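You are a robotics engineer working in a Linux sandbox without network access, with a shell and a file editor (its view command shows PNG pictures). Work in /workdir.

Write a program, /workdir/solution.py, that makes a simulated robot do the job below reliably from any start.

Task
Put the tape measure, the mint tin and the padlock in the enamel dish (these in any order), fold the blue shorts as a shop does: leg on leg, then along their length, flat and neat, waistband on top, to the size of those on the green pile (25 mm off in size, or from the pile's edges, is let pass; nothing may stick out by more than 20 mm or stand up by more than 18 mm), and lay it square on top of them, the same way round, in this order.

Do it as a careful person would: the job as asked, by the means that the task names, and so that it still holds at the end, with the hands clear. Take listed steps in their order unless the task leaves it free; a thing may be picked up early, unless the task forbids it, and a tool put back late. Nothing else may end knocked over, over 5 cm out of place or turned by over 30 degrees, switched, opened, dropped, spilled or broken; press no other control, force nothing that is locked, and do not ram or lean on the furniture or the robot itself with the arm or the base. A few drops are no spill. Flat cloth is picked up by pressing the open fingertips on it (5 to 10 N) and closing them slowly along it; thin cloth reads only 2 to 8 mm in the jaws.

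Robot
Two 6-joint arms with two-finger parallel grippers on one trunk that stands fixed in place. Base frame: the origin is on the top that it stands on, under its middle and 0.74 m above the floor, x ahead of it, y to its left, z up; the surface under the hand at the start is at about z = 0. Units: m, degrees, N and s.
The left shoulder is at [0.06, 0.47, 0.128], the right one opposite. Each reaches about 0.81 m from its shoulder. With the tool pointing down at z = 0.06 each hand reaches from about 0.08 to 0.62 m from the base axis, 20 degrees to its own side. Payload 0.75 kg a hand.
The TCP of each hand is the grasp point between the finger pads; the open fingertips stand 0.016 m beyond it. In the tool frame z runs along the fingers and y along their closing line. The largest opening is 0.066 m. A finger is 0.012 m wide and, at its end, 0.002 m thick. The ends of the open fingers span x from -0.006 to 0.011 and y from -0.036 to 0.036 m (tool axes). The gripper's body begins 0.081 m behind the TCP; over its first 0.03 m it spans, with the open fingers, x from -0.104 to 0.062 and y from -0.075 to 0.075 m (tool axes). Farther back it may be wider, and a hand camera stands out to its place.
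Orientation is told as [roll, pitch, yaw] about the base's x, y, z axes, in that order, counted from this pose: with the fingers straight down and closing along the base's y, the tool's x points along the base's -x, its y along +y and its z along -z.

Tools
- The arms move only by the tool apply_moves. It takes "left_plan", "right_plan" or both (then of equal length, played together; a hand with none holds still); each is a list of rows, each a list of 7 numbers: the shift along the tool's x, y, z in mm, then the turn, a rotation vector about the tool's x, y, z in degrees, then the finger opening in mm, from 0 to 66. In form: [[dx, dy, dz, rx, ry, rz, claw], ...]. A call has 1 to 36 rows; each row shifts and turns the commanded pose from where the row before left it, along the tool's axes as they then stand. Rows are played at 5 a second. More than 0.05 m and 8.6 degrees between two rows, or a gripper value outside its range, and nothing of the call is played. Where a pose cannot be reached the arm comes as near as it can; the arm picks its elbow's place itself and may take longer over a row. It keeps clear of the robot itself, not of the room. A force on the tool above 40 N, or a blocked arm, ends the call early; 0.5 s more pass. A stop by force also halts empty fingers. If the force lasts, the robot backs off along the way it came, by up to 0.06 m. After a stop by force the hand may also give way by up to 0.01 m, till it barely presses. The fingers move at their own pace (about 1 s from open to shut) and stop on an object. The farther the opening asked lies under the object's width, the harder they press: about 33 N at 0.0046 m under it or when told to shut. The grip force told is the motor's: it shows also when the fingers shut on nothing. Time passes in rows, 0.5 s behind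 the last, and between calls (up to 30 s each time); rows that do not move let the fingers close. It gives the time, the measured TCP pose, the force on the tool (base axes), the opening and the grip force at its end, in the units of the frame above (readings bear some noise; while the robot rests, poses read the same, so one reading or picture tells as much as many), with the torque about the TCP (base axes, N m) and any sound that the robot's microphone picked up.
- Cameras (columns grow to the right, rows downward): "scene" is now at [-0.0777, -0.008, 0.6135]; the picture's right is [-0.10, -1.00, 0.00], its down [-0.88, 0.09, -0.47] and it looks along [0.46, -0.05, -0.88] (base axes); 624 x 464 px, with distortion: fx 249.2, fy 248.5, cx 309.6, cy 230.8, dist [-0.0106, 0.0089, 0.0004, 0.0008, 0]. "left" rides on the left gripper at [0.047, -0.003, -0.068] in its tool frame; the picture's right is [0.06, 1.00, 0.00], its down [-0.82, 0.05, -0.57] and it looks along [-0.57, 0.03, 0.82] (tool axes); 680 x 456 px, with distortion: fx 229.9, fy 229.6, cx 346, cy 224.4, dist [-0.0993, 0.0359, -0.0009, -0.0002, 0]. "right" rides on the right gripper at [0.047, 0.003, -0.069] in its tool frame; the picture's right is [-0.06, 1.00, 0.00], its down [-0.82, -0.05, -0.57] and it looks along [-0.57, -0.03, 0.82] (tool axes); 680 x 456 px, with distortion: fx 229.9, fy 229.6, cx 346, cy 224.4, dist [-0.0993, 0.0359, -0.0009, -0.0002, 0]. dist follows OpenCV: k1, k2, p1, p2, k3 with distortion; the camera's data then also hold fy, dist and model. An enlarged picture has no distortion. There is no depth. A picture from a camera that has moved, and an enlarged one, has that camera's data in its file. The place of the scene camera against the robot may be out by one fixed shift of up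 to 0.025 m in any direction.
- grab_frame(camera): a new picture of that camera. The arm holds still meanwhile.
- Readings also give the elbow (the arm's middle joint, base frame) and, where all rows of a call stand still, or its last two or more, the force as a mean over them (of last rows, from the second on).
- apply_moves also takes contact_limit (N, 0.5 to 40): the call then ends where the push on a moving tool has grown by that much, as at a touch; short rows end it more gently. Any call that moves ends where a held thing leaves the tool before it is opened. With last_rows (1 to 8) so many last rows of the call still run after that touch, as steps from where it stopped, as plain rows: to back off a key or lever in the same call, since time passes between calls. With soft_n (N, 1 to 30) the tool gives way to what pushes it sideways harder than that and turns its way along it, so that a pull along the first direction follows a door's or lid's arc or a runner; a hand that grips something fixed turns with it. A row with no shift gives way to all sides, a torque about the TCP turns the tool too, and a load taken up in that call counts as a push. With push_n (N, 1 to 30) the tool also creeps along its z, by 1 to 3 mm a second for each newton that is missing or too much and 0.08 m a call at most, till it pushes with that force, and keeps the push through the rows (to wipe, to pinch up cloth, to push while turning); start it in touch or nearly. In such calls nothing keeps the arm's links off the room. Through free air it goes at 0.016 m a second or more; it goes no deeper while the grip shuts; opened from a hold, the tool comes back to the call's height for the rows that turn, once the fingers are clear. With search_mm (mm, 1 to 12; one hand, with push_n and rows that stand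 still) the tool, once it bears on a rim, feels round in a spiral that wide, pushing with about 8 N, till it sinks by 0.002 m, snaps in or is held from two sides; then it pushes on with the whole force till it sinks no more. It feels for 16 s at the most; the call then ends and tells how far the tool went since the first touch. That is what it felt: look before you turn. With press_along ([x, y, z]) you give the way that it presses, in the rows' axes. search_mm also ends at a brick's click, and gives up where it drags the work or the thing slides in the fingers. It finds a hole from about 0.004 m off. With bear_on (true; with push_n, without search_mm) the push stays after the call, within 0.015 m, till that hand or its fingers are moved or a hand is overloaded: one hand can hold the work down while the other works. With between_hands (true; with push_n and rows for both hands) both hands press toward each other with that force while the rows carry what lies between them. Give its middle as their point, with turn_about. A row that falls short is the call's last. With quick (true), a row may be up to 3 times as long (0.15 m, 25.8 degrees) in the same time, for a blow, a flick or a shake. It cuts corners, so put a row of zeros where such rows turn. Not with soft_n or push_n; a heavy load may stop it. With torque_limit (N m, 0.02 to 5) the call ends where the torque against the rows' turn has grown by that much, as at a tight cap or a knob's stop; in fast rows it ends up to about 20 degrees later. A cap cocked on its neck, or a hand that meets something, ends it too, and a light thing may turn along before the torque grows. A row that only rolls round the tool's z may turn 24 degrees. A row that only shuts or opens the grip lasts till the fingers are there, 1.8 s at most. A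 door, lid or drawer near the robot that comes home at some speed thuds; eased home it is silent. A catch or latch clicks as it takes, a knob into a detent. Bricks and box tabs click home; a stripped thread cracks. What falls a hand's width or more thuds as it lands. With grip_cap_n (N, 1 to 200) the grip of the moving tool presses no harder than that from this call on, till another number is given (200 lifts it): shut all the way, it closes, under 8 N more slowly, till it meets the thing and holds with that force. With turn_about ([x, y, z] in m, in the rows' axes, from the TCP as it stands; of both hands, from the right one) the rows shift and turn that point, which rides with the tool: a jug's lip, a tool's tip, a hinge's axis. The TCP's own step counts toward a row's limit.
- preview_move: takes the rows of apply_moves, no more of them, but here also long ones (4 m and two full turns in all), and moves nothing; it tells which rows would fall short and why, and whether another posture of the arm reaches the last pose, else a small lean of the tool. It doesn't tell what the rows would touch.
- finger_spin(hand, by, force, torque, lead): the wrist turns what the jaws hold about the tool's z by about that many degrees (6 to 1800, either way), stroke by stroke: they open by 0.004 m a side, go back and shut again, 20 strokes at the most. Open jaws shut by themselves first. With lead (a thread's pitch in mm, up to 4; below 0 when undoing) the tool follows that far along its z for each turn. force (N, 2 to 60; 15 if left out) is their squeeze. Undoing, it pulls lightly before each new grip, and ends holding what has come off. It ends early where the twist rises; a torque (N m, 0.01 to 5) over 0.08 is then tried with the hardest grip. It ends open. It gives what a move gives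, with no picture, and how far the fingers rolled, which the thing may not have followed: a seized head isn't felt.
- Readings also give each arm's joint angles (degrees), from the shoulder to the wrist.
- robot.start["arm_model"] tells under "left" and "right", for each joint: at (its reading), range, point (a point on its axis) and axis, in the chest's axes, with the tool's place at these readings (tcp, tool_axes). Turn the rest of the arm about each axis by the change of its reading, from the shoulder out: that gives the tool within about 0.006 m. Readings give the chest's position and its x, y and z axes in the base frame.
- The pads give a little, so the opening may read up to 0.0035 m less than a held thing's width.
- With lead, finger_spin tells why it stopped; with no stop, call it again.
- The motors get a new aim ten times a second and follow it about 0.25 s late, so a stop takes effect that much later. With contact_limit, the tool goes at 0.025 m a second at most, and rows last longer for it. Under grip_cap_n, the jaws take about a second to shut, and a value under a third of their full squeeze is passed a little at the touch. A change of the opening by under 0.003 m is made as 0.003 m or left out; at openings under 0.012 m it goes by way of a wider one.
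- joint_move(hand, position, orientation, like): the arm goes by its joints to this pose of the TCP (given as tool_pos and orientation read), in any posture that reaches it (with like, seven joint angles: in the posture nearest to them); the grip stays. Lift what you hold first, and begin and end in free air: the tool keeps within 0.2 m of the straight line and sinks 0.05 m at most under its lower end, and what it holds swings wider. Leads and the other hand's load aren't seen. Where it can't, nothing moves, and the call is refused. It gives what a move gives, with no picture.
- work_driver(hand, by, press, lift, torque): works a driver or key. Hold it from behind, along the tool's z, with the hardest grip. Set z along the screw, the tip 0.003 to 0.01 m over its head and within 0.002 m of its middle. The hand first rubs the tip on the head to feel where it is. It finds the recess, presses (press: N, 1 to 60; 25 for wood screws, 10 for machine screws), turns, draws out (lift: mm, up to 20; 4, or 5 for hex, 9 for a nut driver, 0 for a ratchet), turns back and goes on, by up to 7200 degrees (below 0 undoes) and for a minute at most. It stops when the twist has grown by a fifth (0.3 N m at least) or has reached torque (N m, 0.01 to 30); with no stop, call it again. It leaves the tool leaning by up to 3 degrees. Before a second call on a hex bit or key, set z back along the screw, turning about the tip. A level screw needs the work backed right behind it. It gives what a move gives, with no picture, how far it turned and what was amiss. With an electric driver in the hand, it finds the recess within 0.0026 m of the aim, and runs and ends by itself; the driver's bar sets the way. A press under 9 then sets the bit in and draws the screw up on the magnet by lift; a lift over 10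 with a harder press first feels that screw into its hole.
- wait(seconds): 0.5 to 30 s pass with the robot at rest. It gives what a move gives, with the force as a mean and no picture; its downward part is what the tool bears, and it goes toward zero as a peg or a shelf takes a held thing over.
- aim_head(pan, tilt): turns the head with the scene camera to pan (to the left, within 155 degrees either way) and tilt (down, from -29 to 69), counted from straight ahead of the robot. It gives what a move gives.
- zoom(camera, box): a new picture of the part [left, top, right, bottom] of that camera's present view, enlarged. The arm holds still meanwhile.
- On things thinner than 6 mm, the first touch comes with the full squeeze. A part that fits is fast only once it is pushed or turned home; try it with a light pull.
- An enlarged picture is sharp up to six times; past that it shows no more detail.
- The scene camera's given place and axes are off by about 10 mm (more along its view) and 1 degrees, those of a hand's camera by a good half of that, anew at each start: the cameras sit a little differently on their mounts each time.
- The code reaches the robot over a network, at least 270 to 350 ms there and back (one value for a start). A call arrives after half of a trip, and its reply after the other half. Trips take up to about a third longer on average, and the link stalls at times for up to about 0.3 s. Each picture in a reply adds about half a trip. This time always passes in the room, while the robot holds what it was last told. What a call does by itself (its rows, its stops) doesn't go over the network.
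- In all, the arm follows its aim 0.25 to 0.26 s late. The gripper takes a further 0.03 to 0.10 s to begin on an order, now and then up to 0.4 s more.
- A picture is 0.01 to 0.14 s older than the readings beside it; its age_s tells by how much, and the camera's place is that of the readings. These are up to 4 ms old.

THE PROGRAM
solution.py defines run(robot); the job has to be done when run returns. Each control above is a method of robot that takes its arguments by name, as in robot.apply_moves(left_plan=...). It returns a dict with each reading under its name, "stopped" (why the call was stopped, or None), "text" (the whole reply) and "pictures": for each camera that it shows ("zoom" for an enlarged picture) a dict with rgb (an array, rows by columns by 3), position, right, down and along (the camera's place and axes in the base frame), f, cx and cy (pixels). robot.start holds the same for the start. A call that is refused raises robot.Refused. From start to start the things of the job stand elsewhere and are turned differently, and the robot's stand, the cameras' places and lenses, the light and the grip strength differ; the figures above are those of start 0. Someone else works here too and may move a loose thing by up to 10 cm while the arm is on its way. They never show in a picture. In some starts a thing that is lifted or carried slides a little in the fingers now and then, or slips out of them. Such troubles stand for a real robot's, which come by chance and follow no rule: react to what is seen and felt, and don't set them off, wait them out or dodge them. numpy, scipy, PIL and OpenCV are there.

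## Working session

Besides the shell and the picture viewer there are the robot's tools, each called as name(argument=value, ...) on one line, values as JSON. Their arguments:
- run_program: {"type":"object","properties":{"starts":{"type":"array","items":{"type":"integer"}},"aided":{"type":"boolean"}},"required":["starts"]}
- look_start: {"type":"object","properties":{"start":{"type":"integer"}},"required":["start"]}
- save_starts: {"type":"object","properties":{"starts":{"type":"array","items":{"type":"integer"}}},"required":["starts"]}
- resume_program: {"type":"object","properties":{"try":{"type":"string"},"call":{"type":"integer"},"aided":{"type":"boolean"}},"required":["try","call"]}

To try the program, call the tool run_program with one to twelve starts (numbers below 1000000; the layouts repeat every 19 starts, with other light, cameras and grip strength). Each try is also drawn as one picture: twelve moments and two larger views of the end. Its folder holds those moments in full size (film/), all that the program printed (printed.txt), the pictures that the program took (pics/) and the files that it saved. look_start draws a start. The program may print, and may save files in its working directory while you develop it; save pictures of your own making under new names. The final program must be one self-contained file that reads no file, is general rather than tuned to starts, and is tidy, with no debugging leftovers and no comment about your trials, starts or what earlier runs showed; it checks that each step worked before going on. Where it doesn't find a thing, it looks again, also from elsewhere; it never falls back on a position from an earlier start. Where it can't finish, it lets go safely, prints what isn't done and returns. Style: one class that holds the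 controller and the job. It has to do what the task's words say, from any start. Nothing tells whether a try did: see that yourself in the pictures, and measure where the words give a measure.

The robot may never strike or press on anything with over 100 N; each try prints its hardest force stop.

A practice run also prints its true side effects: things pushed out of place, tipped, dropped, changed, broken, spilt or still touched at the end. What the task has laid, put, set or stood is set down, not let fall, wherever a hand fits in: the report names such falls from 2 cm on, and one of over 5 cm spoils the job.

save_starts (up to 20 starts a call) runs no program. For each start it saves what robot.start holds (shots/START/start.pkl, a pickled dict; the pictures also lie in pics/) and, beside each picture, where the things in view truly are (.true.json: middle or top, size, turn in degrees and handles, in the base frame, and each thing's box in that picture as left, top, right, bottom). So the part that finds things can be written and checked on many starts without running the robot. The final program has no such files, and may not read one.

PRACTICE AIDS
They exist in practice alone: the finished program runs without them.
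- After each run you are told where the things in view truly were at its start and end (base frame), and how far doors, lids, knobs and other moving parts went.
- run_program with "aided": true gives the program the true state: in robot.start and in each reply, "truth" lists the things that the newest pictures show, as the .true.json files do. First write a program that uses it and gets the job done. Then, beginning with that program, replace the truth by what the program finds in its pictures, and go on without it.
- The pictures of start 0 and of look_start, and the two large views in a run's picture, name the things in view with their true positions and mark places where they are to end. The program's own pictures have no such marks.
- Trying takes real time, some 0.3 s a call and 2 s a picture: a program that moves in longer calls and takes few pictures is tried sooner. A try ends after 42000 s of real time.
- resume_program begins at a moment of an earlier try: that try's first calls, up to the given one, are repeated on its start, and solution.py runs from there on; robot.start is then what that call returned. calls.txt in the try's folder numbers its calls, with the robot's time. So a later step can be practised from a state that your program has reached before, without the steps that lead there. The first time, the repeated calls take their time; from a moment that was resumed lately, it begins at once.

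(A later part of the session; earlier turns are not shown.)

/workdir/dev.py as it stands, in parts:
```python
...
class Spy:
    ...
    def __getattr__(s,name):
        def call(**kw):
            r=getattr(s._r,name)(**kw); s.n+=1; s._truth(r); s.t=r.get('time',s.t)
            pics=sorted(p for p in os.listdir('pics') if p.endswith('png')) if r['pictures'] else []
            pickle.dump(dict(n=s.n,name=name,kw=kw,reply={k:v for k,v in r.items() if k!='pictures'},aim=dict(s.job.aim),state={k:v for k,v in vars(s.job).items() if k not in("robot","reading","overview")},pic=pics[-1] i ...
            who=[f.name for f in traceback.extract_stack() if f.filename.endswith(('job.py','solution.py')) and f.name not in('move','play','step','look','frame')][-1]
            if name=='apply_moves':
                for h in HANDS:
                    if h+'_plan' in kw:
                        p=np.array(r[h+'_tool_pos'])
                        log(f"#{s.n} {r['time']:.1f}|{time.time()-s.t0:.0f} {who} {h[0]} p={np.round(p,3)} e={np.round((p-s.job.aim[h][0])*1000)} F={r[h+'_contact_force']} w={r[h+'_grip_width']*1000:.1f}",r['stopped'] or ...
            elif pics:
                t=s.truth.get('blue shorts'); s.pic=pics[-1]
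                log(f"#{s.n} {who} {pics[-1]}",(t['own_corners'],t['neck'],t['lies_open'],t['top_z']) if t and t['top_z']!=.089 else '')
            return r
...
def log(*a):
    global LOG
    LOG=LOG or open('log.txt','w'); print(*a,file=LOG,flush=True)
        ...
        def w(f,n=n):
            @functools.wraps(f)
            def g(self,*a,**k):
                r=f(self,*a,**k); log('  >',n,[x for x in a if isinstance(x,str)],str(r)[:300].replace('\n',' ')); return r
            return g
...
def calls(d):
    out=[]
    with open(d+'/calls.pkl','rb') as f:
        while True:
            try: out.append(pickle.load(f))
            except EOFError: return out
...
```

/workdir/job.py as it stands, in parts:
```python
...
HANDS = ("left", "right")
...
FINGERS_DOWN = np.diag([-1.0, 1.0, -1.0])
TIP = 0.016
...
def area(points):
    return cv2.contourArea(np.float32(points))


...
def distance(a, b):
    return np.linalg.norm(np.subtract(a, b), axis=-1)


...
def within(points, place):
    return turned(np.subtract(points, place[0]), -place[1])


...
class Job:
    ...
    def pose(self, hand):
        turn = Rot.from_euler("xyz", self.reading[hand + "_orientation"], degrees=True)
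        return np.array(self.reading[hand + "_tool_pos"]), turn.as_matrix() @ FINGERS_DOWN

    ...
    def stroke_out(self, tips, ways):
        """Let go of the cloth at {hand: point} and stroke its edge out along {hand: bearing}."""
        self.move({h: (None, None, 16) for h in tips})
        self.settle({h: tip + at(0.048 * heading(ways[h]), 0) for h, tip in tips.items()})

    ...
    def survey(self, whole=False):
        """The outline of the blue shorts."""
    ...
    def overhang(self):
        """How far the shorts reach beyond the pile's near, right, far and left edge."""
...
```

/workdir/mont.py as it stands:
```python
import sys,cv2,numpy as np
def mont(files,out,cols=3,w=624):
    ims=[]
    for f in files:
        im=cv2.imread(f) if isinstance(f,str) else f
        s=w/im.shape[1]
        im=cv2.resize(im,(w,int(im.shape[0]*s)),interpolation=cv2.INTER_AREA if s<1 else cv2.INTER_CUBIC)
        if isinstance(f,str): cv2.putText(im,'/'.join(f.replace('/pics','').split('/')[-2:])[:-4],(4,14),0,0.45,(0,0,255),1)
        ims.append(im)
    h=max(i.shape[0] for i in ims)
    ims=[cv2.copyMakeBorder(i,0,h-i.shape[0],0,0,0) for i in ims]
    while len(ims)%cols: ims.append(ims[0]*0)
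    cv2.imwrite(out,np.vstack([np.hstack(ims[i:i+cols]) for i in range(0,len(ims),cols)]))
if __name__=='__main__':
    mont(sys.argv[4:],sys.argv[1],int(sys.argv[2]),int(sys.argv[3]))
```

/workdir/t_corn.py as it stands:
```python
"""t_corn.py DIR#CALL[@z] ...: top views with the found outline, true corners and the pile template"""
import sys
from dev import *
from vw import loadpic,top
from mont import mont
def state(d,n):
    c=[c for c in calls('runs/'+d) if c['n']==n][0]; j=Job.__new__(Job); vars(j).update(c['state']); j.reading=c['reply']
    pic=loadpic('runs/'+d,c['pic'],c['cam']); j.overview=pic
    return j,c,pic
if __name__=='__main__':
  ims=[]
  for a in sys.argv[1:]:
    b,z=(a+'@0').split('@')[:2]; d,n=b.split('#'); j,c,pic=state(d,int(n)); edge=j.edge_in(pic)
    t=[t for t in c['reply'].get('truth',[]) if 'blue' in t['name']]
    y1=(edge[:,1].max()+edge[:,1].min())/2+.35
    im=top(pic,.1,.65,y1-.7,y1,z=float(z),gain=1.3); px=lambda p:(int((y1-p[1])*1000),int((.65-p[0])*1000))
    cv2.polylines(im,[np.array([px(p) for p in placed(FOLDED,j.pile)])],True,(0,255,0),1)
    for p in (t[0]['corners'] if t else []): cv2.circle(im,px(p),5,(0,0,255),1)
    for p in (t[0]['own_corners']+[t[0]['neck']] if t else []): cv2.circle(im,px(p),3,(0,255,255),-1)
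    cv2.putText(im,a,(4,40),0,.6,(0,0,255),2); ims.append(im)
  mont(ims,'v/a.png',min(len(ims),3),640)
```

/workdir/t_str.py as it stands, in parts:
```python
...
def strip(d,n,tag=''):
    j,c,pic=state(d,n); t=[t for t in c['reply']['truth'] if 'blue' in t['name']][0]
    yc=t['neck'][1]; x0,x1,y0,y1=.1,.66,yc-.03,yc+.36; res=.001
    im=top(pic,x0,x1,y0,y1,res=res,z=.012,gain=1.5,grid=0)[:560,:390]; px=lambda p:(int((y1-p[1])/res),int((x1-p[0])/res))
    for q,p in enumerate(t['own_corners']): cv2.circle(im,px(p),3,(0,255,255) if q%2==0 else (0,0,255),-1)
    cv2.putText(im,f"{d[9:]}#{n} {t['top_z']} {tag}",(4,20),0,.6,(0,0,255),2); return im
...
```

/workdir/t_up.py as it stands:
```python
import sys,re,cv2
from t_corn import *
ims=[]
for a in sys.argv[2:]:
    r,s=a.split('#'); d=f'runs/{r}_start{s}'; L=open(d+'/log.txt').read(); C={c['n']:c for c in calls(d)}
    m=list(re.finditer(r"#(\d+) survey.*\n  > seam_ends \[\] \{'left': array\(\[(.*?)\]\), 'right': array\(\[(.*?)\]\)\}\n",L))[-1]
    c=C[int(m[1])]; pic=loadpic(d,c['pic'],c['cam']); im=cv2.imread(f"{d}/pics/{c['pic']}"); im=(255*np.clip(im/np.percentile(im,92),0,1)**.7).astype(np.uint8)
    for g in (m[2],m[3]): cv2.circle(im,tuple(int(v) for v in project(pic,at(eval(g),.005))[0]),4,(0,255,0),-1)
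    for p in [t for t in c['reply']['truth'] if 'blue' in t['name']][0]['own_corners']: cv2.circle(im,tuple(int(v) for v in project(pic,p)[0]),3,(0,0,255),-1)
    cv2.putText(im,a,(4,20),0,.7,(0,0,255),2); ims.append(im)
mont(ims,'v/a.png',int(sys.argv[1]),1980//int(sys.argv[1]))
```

```bash
cd /workdir; export OMP_NUM_THREADS=1; cat > t_p2.py <<'E'
"""t_p2.py RUN..: fold-2 left pinch: widths at closing, lift, transport, landing; strip width; result"""
import sys,glob,re
from dev import *
for d in sorted(sum([glob.glob(f'runs/{a}_*') for a in sys.argv[1:]],[])):
    L=open(d+'/log.txt').read(); C={c['n']:c for c in calls(d)}
    for m in re.finditer(r"#(\d+) survey.*\n  area.*\n== strip(?:.*\n)*?#(\d+) overhang.*\n== overhang \w+ (.*)",L):
        a,b=int(m[1]),int(m[2]); w=lambda h:' '.join('%.1f'%(1000*C[k]['reply'][h+'_grip_width']) for k in range(a+1,b) if C[k]['name']=='apply_moves')
        r=C[a+2]['reply']; sp=distance(r['left_tool_pos'],r['right_tool_pos'])
        o=np.array([float(x) for x in m[3].strip(' []').split()])
        print(d[5:8],d[14:],a,'L',w('left'),'| R',w('right'),'| span %.3f z %.0f'%(sp,1000*r['left_tool_pos'][2]),'right over %.0f'%(1000*o[1]))
E
python t_p2.py 035 036 039 040
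```

```text
035 115 170 L 44.6 0.0 49.6 0.0 55.8 0.0 36.0 44.6 2.2 49.9 2.2 56.4 4.0 2.8 2.8 2.8 2.8 2.8 | R 40.3 6.2 6.2 5.3 5.3 5.3 36.3 39.1 5.0 5.0 5.0 5.0 5.0 4.7 4.7 4.7 4.7 4.7 | span 0.246 z 17 right over 121
035 115 332 L 48.4 1.5 54.2 1.9 60.5 3.7 3.4 3.4 3.4 3.4 3.4 | R 38.1 6.2 6.2 6.2 5.9 5.9 5.3 5.0 5.0 5.0 5.0 | span 0.251 z 21 right over 8
035 116 141 L 45.8 3.5 3.2 3.2 3.2 3.2 3.2 | R 40.6 2.1 2.1 2.1 2.1 2.1 2.1 | span 0.232 z 22 right over -16
035 117 153 L 45.5 2.0 50.0 3.7 3.5 3.5 3.5 3.7 3.7 | R 39.8 2.2 2.2 2.2 2.2 2.2 2.2 2.2 2.2 | span 0.238 z 23 right over 14
035 121 151 L 64.3 2.4 66.0 3.4 3.1 3.1 3.1 3.1 3.1 | R 39.6 5.8 5.8 5.5 2.4 2.4 2.4 2.4 2.4 | span 0.254 z 18 right over 2
035 122 135 L 43.6 2.2 50.0 3.8 3.4 3.4 3.4 3.4 3.4 | R 39.8 2.2 2.2 2.2 2.2 2.2 2.2 2.2 2.2 | span 0.245 z 19 right over -3
035 125 179 L 65.7 2.3 65.9 2.3 65.9 3.6 3.4 3.4 3.4 3.4 3.4 | R 39.7 3.2 3.2 3.2 2.9 2.9 2.3 2.3 2.3 2.3 2.3 | span 0.261 z 18 right over 20
035 126 280 L 43.2 6.2 3.2 3.2 3.2 3.2 3.2 | R 38.4 7.2 4.2 4.0 4.0 4.0 4.0 | span 0.244 z 18 right over -6
035 127 143 L 45.8 3.5 3.3 3.3 3.3 3.3 3.3 | R 39.6 5.7 2.4 2.4 2.2 2.2 2.2 | span 0.237 z 18 right over -19
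035 129 142 L 43.2 5.8 2.2 2.2 2.2 2.2 2.2 | R 41.0 9.6 6.7 6.4 6.4 6.4 6.4 | span 0.247 z 19 right over -2
035 130 166 L 43.7 9.5 3.5 3.5 3.5 3.5 3.5 | R 40.9 6.6 5.3 5.3 5.3 5.3 5.3 | span 0.233 z 20 right over -2
035 132 178 L 45.6 5.3 3.4 3.4 3.1 3.1 3.4 | R 38.6 3.6 2.8 2.8 2.8 2.8 2.8 | span 0.237 z 24 right over 9
036 142 161 L 42.9 4.2 3.6 4.0 3.6 3.5 3.5 | R 40.4 8.3 5.9 4.0 3.9 3.9 3.9 | span 0.215 z 18 right over 68
039 152 193 L 43.9 3.5 3.3 3.2 3.3 3.3 3.3 | R 39.6 10.0 4.8 4.5 4.5 4.5 4.6 | span 0.233 z 19 right over -8
039 155 156 L 46.9 3.2 2.4 2.4 2.4 2.4 2.4 | R 39.5 4.6 4.2 4.2 4.2 4.2 4.2 | span 0.249 z 22 right over 18
039 157 160 L 44.4 3.1 3.1 3.1 2.9 2.9 2.9 | R 40.0 6.4 4.6 4.4 4.2 4.2 4.2 | span 0.239 z 24 right over 9
039 159 170 L 44.5 2.2 50.3 2.5 55.5 2.2 36.2 36.2 42.5 3.2 2.7 2.7 2.7 2.5 2.7 | R 39.5 6.5 6.5 6.5 6.5 6.5 36.5 36.5 39.5 5.5 2.0 2.0 2.0 2.0 2.0 | span 0.243 z 18 right over -1
039 162 180 L 43.6 4.9 4.2 4.2 4.2 4.2 4.2 | R 40.3 5.9 4.9 4.7 4.6 4.6 4.7 | span 0.242 z 19 right over -17
039 163 170 L 43.9 2.0 50.2 2.3 56.4 4.0 2.6 2.6 2.6 2.6 2.6 | R 38.3 4.6 4.3 4.3 4.3 4.3 4.0 3.6 3.6 3.6 3.6 | span 0.248 z 17 right over 3
039 168 182 L 55.9 8.3 5.8 5.8 5.8 6.0 6.1 | R 40.6 7.0 4.0 3.9 3.9 3.9 4.0 | span 0.254 z 20 right over 19
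040 171 205 L 45.8 6.3 1.8 1.8 1.8 1.8 1.8 | R 39.5 8.0 6.6 6.3 6.3 6.3 6.3 | span 0.235 z 20 right over 99
040 172 222 L 45.8 3.5 3.2 3.2 3.2 3.2 3.2 | R 38.4 5.1 4.2 4.2 4.2 4.2 4.2 | span 0.229 z 18 right over -8
040 173 173 L 44.4 3.1 3.1 3.1 3.1 3.1 3.1 | R 39.6 2.9 2.6 2.6 2.4 2.4 2.4 | span 0.231 z 19 right over -22
040 174 159 L 43.9 6.3 3.2 3.1 3.2 3.2 3.2 | R 40.3 3.4 2.6 2.6 2.6 2.6 2.6 | span 0.227 z 25 right over 4
040 175 140 L 42.9 6.7 2.2 2.2 2.6 2.6 2.6 | R 40.0 9.3 7.7 3.5 3.5 3.5 3.5 | span 0.224 z 18 right over 133
040 179 145 L 43.2 1.4 50.2 2.0 56.0 4.3 3.2 3.2 3.2 3.2 3.2 | R 39.7 5.8 5.8 5.5 5.5 5.5 3.2 2.9 2.9 2.9 2.9 | span 0.245 z 20 right over -0
040 180 157 L 45.5 6.1 2.4 2.4 2.4 2.4 2.4 | R 38.3 10.1 5.3 5.1 5.1 5.1 5.1 | span 0.232 z 18 right over 90
040 183 157 L 45.5 5.3 3.5 3.5 3.5 3.5 3.5 | R 40.3 8.4 6.6 5.9 5.9 5.9 5.9 | span 0.224 z 18 right over -14
040 184 142 L 44.2 5.0 2.3 2.3 2.3 2.3 2.3 | R 39.3 4.3 3.6 3.6 3.6 3.6 3.6 | span 0.229 z 16 right over 60
040 186 166 L 43.2 4.7 4.2 4.2 4.2 4.2 4.2 | R 40.0 8.3 7.3 7.0 7.0 7.0 7.0 | span 0.226 z 19 right over -15
```

```bash
cd /workdir; export OMP_NUM_THREADS=1; python t_up.py 4 040#174 040#179 040#183 040#171 040#172 040#173 040#175 040#180 040#184 040#186
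```

```text
(no output)
```

View /workdir/v/a.png

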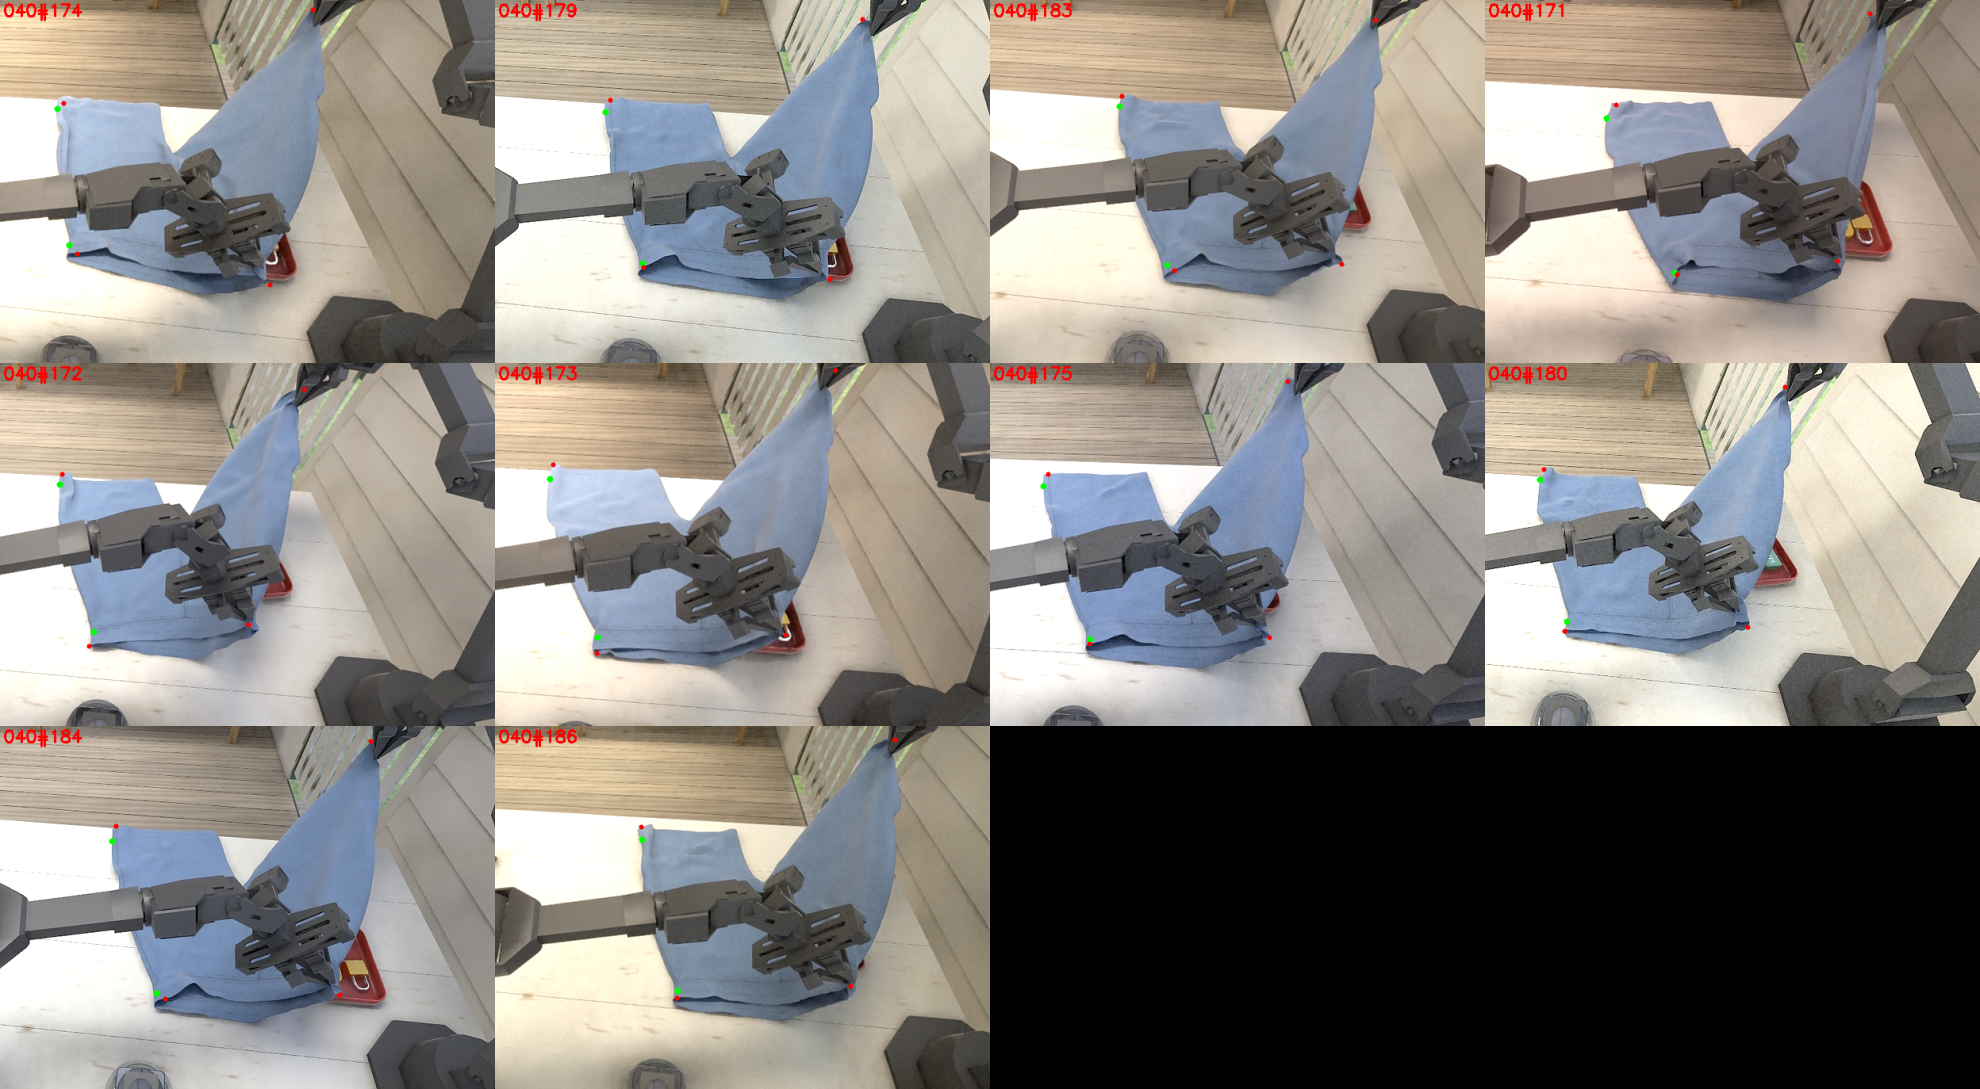

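```bash
cd /workdir; export OMP_NUM_THREADS=1; cat > t_f2.py <<'E'
"""t_f2.py RUN..: fold 1: grips relative to the true corners, spans, landing"""
import sys,glob,re
from dev import *
f=lambda p:str((1000*np.array(p)).round().astype(int).tolist()).replace(' ','')
for d in sorted(sum([glob.glob(f'runs/{a}_*') for a in sys.argv[1:]],[])):
    L=open(d+'/log.txt').read(); C={c['n']:c for c in calls(d)}
    for m in re.finditer(r"#(\d+) survey.*\n  > seam_ends \[\] \{'left': array\(\[(.*?)\]\), 'right': array\(\[(.*?)\]\)\}\n(?:.*\n)*?#(\d+) survey.*zoom",L):
        def oc(n): return np.array([t for t in C[n]['reply']['truth'] if 'blue' in t['name']][0]['own_corners'])
        def tip(n,h):
            r=C[n]['reply']; R=Rot.from_euler('xyz',r[h+'_orientation'],degrees=True).as_matrix()@FINGERS_DOWN; return np.array(r[h+'_tool_pos'])+TIP*R[:,2]
        n,k=int(m[1]),int(m[4]); a=oc(n); up=2+np.argmax(a[2:,2]); lo=5-up; hu=np.argmax(a[:2,2]); g=np.array(eval(m[2])); gr=np.array(eval(m[3]))
        S=[q for q in range(n,k) if C[q]['name']=='apply_moves' and C[q]['state']['claw']['left']==0]
        if len(S)<2: continue
        s=S[-1]; w=lambda q:'%.1f/%.1f'%tuple(1000*C[q]['reply'][h+'_grip_width'] for h in HANDS)
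        print(d[5:8],d[14:],n,'W-tip',f(a[up]-tip(n-2,'left')),'H-tip',f(a[hu]-tip(n-2,'right')),'span',*[round(1000*distance(tip(q,'left'),tip(q,'right'))) for q in(n-3,n-2,S[0],s)],'w',w(n-2),w(s),'tips',f(tip(s,'left')),f(tip(s,'right')),'up-low W',f(oc(k)[up]-oc(k)[lo]),'H',f(oc(k)[hu]-oc(k)[1-hu]),'low moved',f((oc(k)[lo]-a[lo])[:2]),f((oc(k)[1-hu]-a[1-hu])[:2]))
E
python t_f2.py 039 040; grep -B12 -A14 "survey.*zoom" runs/040_start179/log.txt | grep -A26 "front_sign \[" | tail -32 | cut -c1-200
```

```text
039 152 165 W-tip [-20,-3,2] H-tip [18,1,15] span 443 446 410 418 w 3.9/2.3 3.9/2.2 tips [172,-13,17] [574,103,20] up-low W [-7,-5,16] H [3,-22,15] low moved [-6,4] [2,27]
039 155 123 W-tip [-18,-24,-22] H-tip [18,-7,2] span 443 448 405 413 w 2.4/2.1 2.4/2.1 tips [179,-73,14] [561,82,15] up-low W [-30,-76,26] H [-23,-10,79] low moved [17,22] [-8,56]
039 157 127 W-tip [-15,0,3] H-tip [30,-6,6] span 435 446 406 414 w 4.6/1.3 4.6/1.3 tips [169,-9,16] [565,115,13] up-low W [7,-12,6] H [22,-17,-2] low moved [-4,4] [0,7]
039 159 137 W-tip [-14,-8,-17] H-tip [20,0,10] span 436 442 401 398 w 2.5/2.5 2.5/2.5 tips [188,23,17] [575,116,20] up-low W [-6,-30,8] H [-22,-24,13] low moved [-2,0] [-8,12]
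039 162 152 W-tip [-6,3,5] H-tip [37,-19,-5] span 431 435 417 422 w 3.8/2.0 3.9/2.0 tips [154,-21,15] [553,117,18] up-low W [-3,9,16] H [1,-7,15] low moved [0,15] [5,31]
039 163 137 W-tip [2,-6,4] H-tip [11,-13,0] span 454 457 410 414 w 3.0/2.0 3.0/2.3 tips [158,-19,16] [555,98,19] up-low W [15,-6,13] H [-10,-30,15] low moved [-3,0] [6,50]
039 168 149 W-tip [-23,-2,12] H-tip [24,-4,7] span 440 447 424 430 w 2.5/2.2 2.5/2.2 tips [164,-58,15] [570,84,13] up-low W [-21,-54,-5] H [-10,-31,13] low moved [-4,0] [7,21]
040 171 188 W-tip [-20,15,14] H-tip [33,7,5] span 414 426 424 421 w 3.5/2.4 3.5/2.8 tips [178,-45,14] [564,123,20] up-low W [-16,7,12] H [-1,36,3] low moved [0,2] [6,14]
040 172 200 W-tip [-14,3,12] H-tip [4,-3,27] span 426 435 418 415 w 4.2/2.6 4.2/2.6 tips [171,11,15] [572,117,28] up-low W [13,0,8] H [19,1,29] low moved [-2,0] [-15,12]
040 173 151 W-tip [-13,-4,9] H-tip [29,-29,8] span 414 432 427 428 w 4.3/2.4 4.3/2.4 tips [187,-29,14] [596,98,30] up-low W [15,7,26] H [31,-3,16] low moved [-1,-2] [-13,43]
040 174 137 W-tip [-35,-4,-16] H-tip [27,-1,12] span 425 425 422 421 w 2.7/2.2 2.7/2.4 tips [209,12,15] [628,56,26] up-low W [-11,-9,15] H [30,-2,20] low moved [0,10] [-13,8]
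040 175 118 W-tip [-26,0,13] H-tip [36,4,3] span 423 431 426 431 w 4.8/2.2 4.8/2.2 tips [171,-30,17] [579,108,29] up-low W [-10,17,15] H [4,30,8] low moved [-1,4] [9,11]
040 179 118 W-tip [-8,-15,-16] H-tip [27,12,9] span 429 438 430 422 w 2.9/1.7 2.9/1.7 tips [185,-16,17] [591,100,26] up-low W [4,-36,10] H [18,-29,16] low moved [4,19] [1,15]
040 180 135 W-tip [-29,1,7] H-tip [23,0,7] span 430 434 432 429 w 3.7/2.3 3.6/2.3 tips [185,-4,18] [603,91,25] up-low W [-4,7,11] H [13,7,15] low moved [-2,-1] [-1,19]
040 183 135 W-tip [-27,-6,15] H-tip [31,-18,-3] span 417 429 422 427 w 4.6/2.1 4.2/2.4 tips [174,-42,17] [576,102,22] up-low W [-8,8,19] H [2,-7,18] low moved [-1,5] [5,30]
040 184 120 W-tip [-22,-2,11] H-tip [25,7,9] span 426 436 432 433 w 4.0/2.0 4.0/2.0 tips [171,-25,16] [582,110,31] up-low W [-13,20,18] H [-5,28,13] low moved [1,3] [-3,24]
040 186 144 W-tip [-15,3,8] H-tip [23,-11,11] span 417 432 429 433 w 4.7/2.1 4.4/2.1 tips [173,-33,15] [591,83,27] up-low W [3,1,11] H [24,-10,6] low moved [-1,0] [-4,33]
  > front_sign [] 0.030060818418860435
  > seam_ends [] {'left': array([ 0.149 , -0.1079]), 'right': array([ 0.5621, -0.1951])}
#114 202.8|1199 pinch l p=[ 0.138 -0.099  0.021] e=[-5.  0.  2.] F=[-0.4, -1.2, 9.3] w=34.5 
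#114 202.8|1199 pinch r p=[ 0.561 -0.196  0.018] e=[ 0. -6. -1.] F=[1.0, -0.7, 13.3] w=36.5 
#115 204.8|1218 pinch l p=[ 0.139 -0.088  0.02 ] e=[-4. -2.  1.] F=[0.0, -8.9, 8.1] w=3.5 
#115 204.8|1218 pinch r p=[ 0.562 -0.187  0.019] e=[ 3. -9. -1.] F=[-5.5, -4.7, 6.4] w=1.7 
  > side_lane [] -0.19
#116 209.7|1267 carry l p=[ 0.146 -0.238  0.155] e=[ -1.   5. -13.] F=[-1.5, 8.3, -1.6] w=2.9 
#116 209.7|1267 carry r p=[ 0.544 -0.38   0.282] e=[ 1.  3. -3.] F=[-8.1, -1.6, -4.6] w=1.7 
#117 survey 140_scene.png ([[0.572, -0.368, 0.276], [0.616, 0.103, 0.0], [0.17, -0.01, 0.023], [0.136, -0.264, 0.129]], [0.145, -0.172, 0.004], 0.74, 0.283)
#118 survey 141_zoom.png ([[0.572, -0.368, 0.275], [0.616, 0.103, 0.0], [0.17, -0.01, 0.023], [0.136, -0.265, 0.129]], [0.145, -0.172, 0.004], 0.74, 0.282)
  > seam_ends [] {'left': array([ 0.1849, -0.0089]), 'right': array([0.5661, 0.1097])}
#119 215.6|1325 carry l p=[ 0.178 -0.009  0.031] e=[-5.  4. -9.] F=[1.5, -4.3, -1.7] w=2.9 
#119 215.6|1325 carry r p=[0.586 0.083 0.038] e=[ -1.  -7. -14.] F=[-6.3, -8.1, 0.9] w=1.7 
#120 216.8|1337 settle l p=[ 0.183 -0.008  0.03 ] e=[-5.  3. -6.] F=[0.7, -4.0, -1.3] w=2.9 
#120 216.8|1337 settle r p=[0.581 0.089 0.034] e=[  3.  -8. -10.] F=[-1.9, -3.0, 1.8] w=1.7 
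#121 218.1|1352 stroke_out l p=[ 0.183 -0.007  0.03 ] e=[-5.  3. -6.] F=[-0.6, -2.7, -0.3] w=15.9 
#121 218.1|1352 stroke_out r p=[0.581 0.091 0.035] e=[ 2. -6. -9.] F=[-0.9, -1.9, 1.1] w=15.7 
#122 219.8|1371 settle l p=[0.179 0.042 0.027] e=[-4.  4. -7.] F=[0.6, -3.9, -1.0] w=15.9 
#122 219.8|1371 settle r p=[0.564 0.106 0.031] e=[  7. -11.  -7.] F=[-2.2, -5.0, 2.5] w=15.7 
#123 221.3|1387 park l p=[0.178 0.044 0.117] e=[ -5.   5. -13.] F=[0.1, 0.2, -0.7] w=15.9 
#123 221.3|1387 park r p=[0.558 0.109 0.094] e=[  3.  -6. -35.] F=[0.4, 0.1, -2.2] w=15.7 
#126 survey 150_scene.png ([[0.635, 0.089, 0.008], [0.617, 0.118, -0.008], [0.174, 0.009, 0.019], [0.178, -0.027, 0.029]], [0.158, -0.175, 0.007], 0.5, 0.032)
#127 survey 151_zoom.png ([[0.635, 0.089, 0.008], [0.617, 0.118, -0.008], [0.174, 0.009, 0.019], [0.178, -0.027, 0.029]], [0.158, -0.175, 0.007], 0.5, 0.032)
  area 0.49 flat 0.257 strip 0.020
#128 find_pile 152_zoom.png ([[0.635, 0.089, 0.008], [0.617, 0.118, -0.008], [0.174, 0.009, 0.019], [0.178, -0.027, 0.029]], [0.158, -0.175, 0.007], 0.5, 0.032)
  > plan_push [] Push(spot=array([0.211, 0.   ]), square=90, skew=-6, length=0.039)
```

```bash
cd /workdir; export OMP_NUM_THREADS=1; python t_f1.py 039 040; cat t_wc.py
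```

```text
039 152 160 yaw 0 z 4 est [19, -3] tcp [20, 7] z 17 6.0 -> 3.9
039 155 118 yaw -4 z 12 est [17, 10] tcp [18, 18] z 25 5.6 -> 2.4
039 157 122 yaw -2 z 12 est [13, 6] tcp [13, 15] z 19 6.6 -> 4.6
039 158 169 yaw -4 z 5 est [17, -15] tcp [16, -6] z 22 0.0 0.4 -> 0.0
039 158 223 yaw -2 z 4 est [18, -15] tcp [15, -8] z 21 0.0 0.0 0.0
039 158 244 yaw -2 z 5 est [17, -17] tcp [20, -6] z 21 0.0 0.0 0.0
039 159 130 yaw -3 z 13 est [9, 1] tcp [9, 10] z 19 0.0 2.5 -> 2.5
039 162 147 yaw -3 z 11 est [14, 4] tcp [4, 12] z 21 4.2 -> 3.8
039 163 132 yaw 0 z 12 est [15, 8] tcp [6, 20] z 15 3.3 -> 3.0
039 165 144 yaw 6 z 12 est [-10, -18] tcp [-7, -9] z 18 7.2 -> 0.0
039 166 150 yaw -1 z 22 est [-4, 32] tcp [-5, 40] z 21 0.0 1.4 -> 0.0
039 167 145 yaw -2 z 14 est [14, 1] tcp [13, 10] z 20 3.0 -> 0.0
039 167 160 yaw -2 z 6 est [13, 5] tcp [14, 14] z 20 0.6 -> 0.0
039 168 144 yaw -4 z 12 est [17, 1] tcp [17, 10] z 18 5.8 -> 2.5
040 171 183 yaw 0 z 26 est [21, -11] tcp [25, -1] z 19 4.2 -> 3.5
040 172 195 yaw 2 z 15 est [16, -6] tcp [17, 3] z 18 5.1 -> 4.2
040 173 131 yaw 1 z 18 est [20, 9] tcp [21, 18] z 19 4.8 -> 0.0
040 173 146 yaw 3 z 9 est [23, 8] tcp [18, 17] z 19 7.0 -> 4.3
040 174 130 yaw -6 z 7 est [28, 6] tcp [25, 14] z 23 5.8 -> 2.7
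040 175 111 yaw -2 z 4 est [29, 4] tcp [27, 14] z 15 5.1 -> 4.8
040 179 113 yaw 0 z 13 est [24, 5] tcp [13, 14] z 21 3.5 -> 2.9
040 180 130 yaw -2 z 7 est [30, -3] tcp [31, 7] z 18 5.2 -> 3.7
040 183 130 yaw -3 z 13 est [27, 3] tcp [27, 14] z 18 5.9 -> 4.6
040 184 115 yaw -1 z 4 est [28, 5] tcp [28, 12] z 18 6.9 -> 4.0
040 186 139 yaw 0 z 13 est [28, 0] tcp [22, 8] z 20 5.2 -> 4.7
import sys,re,cv2
from dev import *
from mont import mont
from vw import loadpic
ims=[]
for a in sys.argv[1:]:
    r,s,n=a.split('#'); n=int(n); d=f'runs/{r}_start{s}'; C={c['n']:c for c in calls(d)}; c=C[n]
    import json
    raw=json.load(open(f"{d}/pics/{c['pic'][:-4]}.json")); raw=raw.get('camera',raw) if isinstance(raw.get('camera'),dict) else raw
    for k in('position','right','down','along'): raw[k]=np.array(raw[k])
    j=Job.__new__(Job); j.camera_error=c['cam']; pic=j.picture(raw); im=cv2.imread(f"{d}/pics/{c['pic']}")
    im=(255*np.clip(im/np.percentile(im,92),0,1)**.7).astype(np.uint8)
    T=[t for t in c['reply']['truth'] if 'blue' in t['name']][0]; w=min(np.array(T['own_corners'])[2:],key=lambda p:p[1])
    q=project(pic,w)[0]; K=4; h=60; im=cv2.warpAffine(im,np.array([[K,0,K*(h-q[0])+60],[0,K,K*(h-q[1])+40]]),(2*h*K,2*h*K-80),flags=cv2.INTER_CUBIC)
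    f=lambda p:tuple(int(v) for v in (project(pic,p)[0]-q+h)*K+(60,40))
    cv2.circle(im,f(w),4,(0,0,255),-1); p=np.array(C[n+1]['reply']['left_tool_pos'])
    for y in(-.018,.018): cv2.line(im,f((p[0]-.006,p[1]+y,0)),f((p[0]+.006,p[1]+y,0)),(0,255,255),2)
    cv2.putText(im,a,(4,20),0,.7,(0,0,255),2); ims.append(im)
mont(ims,'v/a.png',4,400)
```

```bash
cd /workdir; export OMP_NUM_THREADS=1; cat > t_rel.py <<'E'
"""t_rel.py RUN..: release on the pile"""
import sys,glob,re
from dev import *
f=lambda p:str((1000*np.array(p)).round().astype(int).tolist()).replace(' ','')
for d in sorted(sum([glob.glob(f'runs/{a}_*') for a in sys.argv[1:]],[])):
    L=open(d+'/log.txt').read(); C={c['n']:c for c in calls(d)}
    for m in re.finditer(r"#(\d+) overhang.*\n== overhang held (.*)\n#\d+ \S+ stroke_out(?:.*\n)*?== overhang free (.*)",L):
        n=int(m[1]); o=[np.array([float(x) for x in m[k].strip(' []').split()]) for k in(2,3)]
        def tip(n,h):
            r=C[n]['reply']; R=Rot.from_euler('xyz',r[h+'_orientation'],degrees=True).as_matrix()@FINGERS_DOWN; p=np.array(r[h+'_tool_pos'])+TIP*R[:,2]; return np.r_[within(p[:2],C[n]['state']['pile']),p[2]]
        print(d[5:8],d[14:],'shift',f(o[1]-o[0]),*[h[0]+' w%.1f %s->%s F%s'%(1000*C[n]['reply'][h+'_grip_width'],f(tip(n+1,h)),f(tip(n+2,h)),C[n+2]['reply'][h+'_contact_force']) for h in HANDS])
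E
python t_rel.py 039 040
```

```text
Traceback (most recent call last):
  File "/workdir/t_rel.py", line 11, in <module>
    print(d[5:8],d[14:],'shift',f(o[1]-o[0]),*[h[0]+' w%.1f %s->%s F%s'%(1000*C[n]['reply'][h+'_grip_width'],f(tip(n+1,h)),f(tip(n+2,h)),C[n+2]['reply'][h+'_contact_force']) for h in HANDS])
                                                                              ~~~~~~~~~~~~~^^^^^^^^^^^^^^^^^
KeyError: 'left_grip_width'
```

```bash
cd /workdir; export OMP_NUM_THREADS=1; sed -i "s/1000\*C\[n\]\['reply'\]\[h+'_grip_width'\]/1000*C[n-1]['reply'][h+'_grip_width']/" t_rel.py; python t_rel.py 039 040
```

```text
039 152 shift [-2,2,-1,-1] l w3.3 [262,255,51]->[263,302,53] F[-3.5, -1.5, -0.3] r w4.6 [258,26,52]->[267,-25,35] F[4.7, 4.7, -2.6]
039 155 shift [-2,0,-1,0] l w2.4 [266,287,52]->[267,332,51] F[-3.8, -2.4, 1.0] r w3.8 [258,40,50]->[258,-7,36] F[2.6, 4.0, -3.7]
039 157 shift [0,1,-3,-1] l w2.9 [260,260,52]->[262,309,53] F[-3.7, -1.7, 0.6] r w4.2 [266,25,50]->[262,-22,37] F[4.8, 5.8, -1.8]
039 159 shift [-1,0,-13,-4] l w2.7 [263,251,51]->[262,293,53] F[-3.6, -2.2, 0.0] r w2.0 [261,28,52]->[266,-21,37] F[4.4, 6.6, -1.9]
039 162 shift [0,3,-9,-4] l w4.2 [269,248,51]->[269,291,54] F[-3.6, -1.7, 0.4] r w4.6 [260,10,55]->[261,-42,33] F[4.2, 6.4, -1.9]
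039 163 shift [0,1,-1,-2] l w2.6 [263,248,51]->[266,295,54] F[-4.4, -1.9, 0.9] r w3.6 [257,21,58]->[264,-26,34] F[3.5, 4.7, -4.5]
039 168 shift [-2,-1,-4,0] l w6.3 [261,312,51]->[261,342,52] F[-4.6, -2.8, 0.8] r w3.7 [272,-10,56]->[262,-7,50] F[0.6, 0.7, 1.4]
040 171 shift [4,2,2,0] l w1.8 [265,259,52]->[268,300,51] F[-3.7, -2.0, 0.5] r w6.3 [256,29,57]->[259,-23,34] F[3.7, 5.0, -3.0]
040 172 shift [0,1,-6,-1] l w3.2 [263,247,51]->[268,298,52] F[-4.2, -0.6, 0.1] r w4.2 [262,21,47]->[257,-25,39] F[3.9, 5.8, -1.6]
040 173 shift [-1,6,-15,-1] l w3.1 [268,235,52]->[268,281,52] F[-4.1, -1.9, 1.2] r w2.4 [256,10,54]->[261,-42,35] F[4.1, 5.8, -2.1]
040 174 shift [2,-1,-4,0] l w3.2 [269,256,54]->[269,301,51] F[-3.7, -2.1, 0.0] r w2.4 [255,37,58]->[256,-15,34] F[4.1, 6.5, -1.9]
040 175 shift [-1,0,-3,-2] l w2.6 [266,248,51]->[266,293,53] F[-5.8, -0.9, 1.2] r w3.5 [250,30,53]->[273,-24,38] F[4.8, 6.0, -1.5]
040 179 shift [-1,3,-5,-4] l w3.2 [264,246,52]->[266,292,54] F[-4.3, -0.4, 0.5] r w2.9 [253,25,48]->[265,-26,37] F[5.2, 5.8, -0.8]
040 180 shift [0,0,-6,-4] l w2.4 [264,256,53]->[266,303,51] F[-3.0, -1.9, 0.8] r w5.1 [252,32,53]->[270,-25,38] F[5.8, 5.6, -1.7]
040 183 shift [-4,34,12,-12] l w3.5 [271,250,51]->[269,294,52] F[-4.3, -1.0, 1.1] r w5.9 [246,32,57]->[275,-33,32] F[5.1, 6.2, -2.2]
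040 184 shift [-3,7,-33,-1] l w2.3 [301,280,51]->[300,324,54] F[-5.5, -2.0, 0.4] r w3.6 [291,43,59]->[291,9,50] F[2.4, 5.3, 1.0]
040 186 shift [-1,10,-4,-1] l w4.2 [273,240,51]->[270,284,53] F[-3.7, -0.4, 1.1] r w7.0 [258,22,56]->[264,-33,34] F[4.6, 5.3, -1.4]
```

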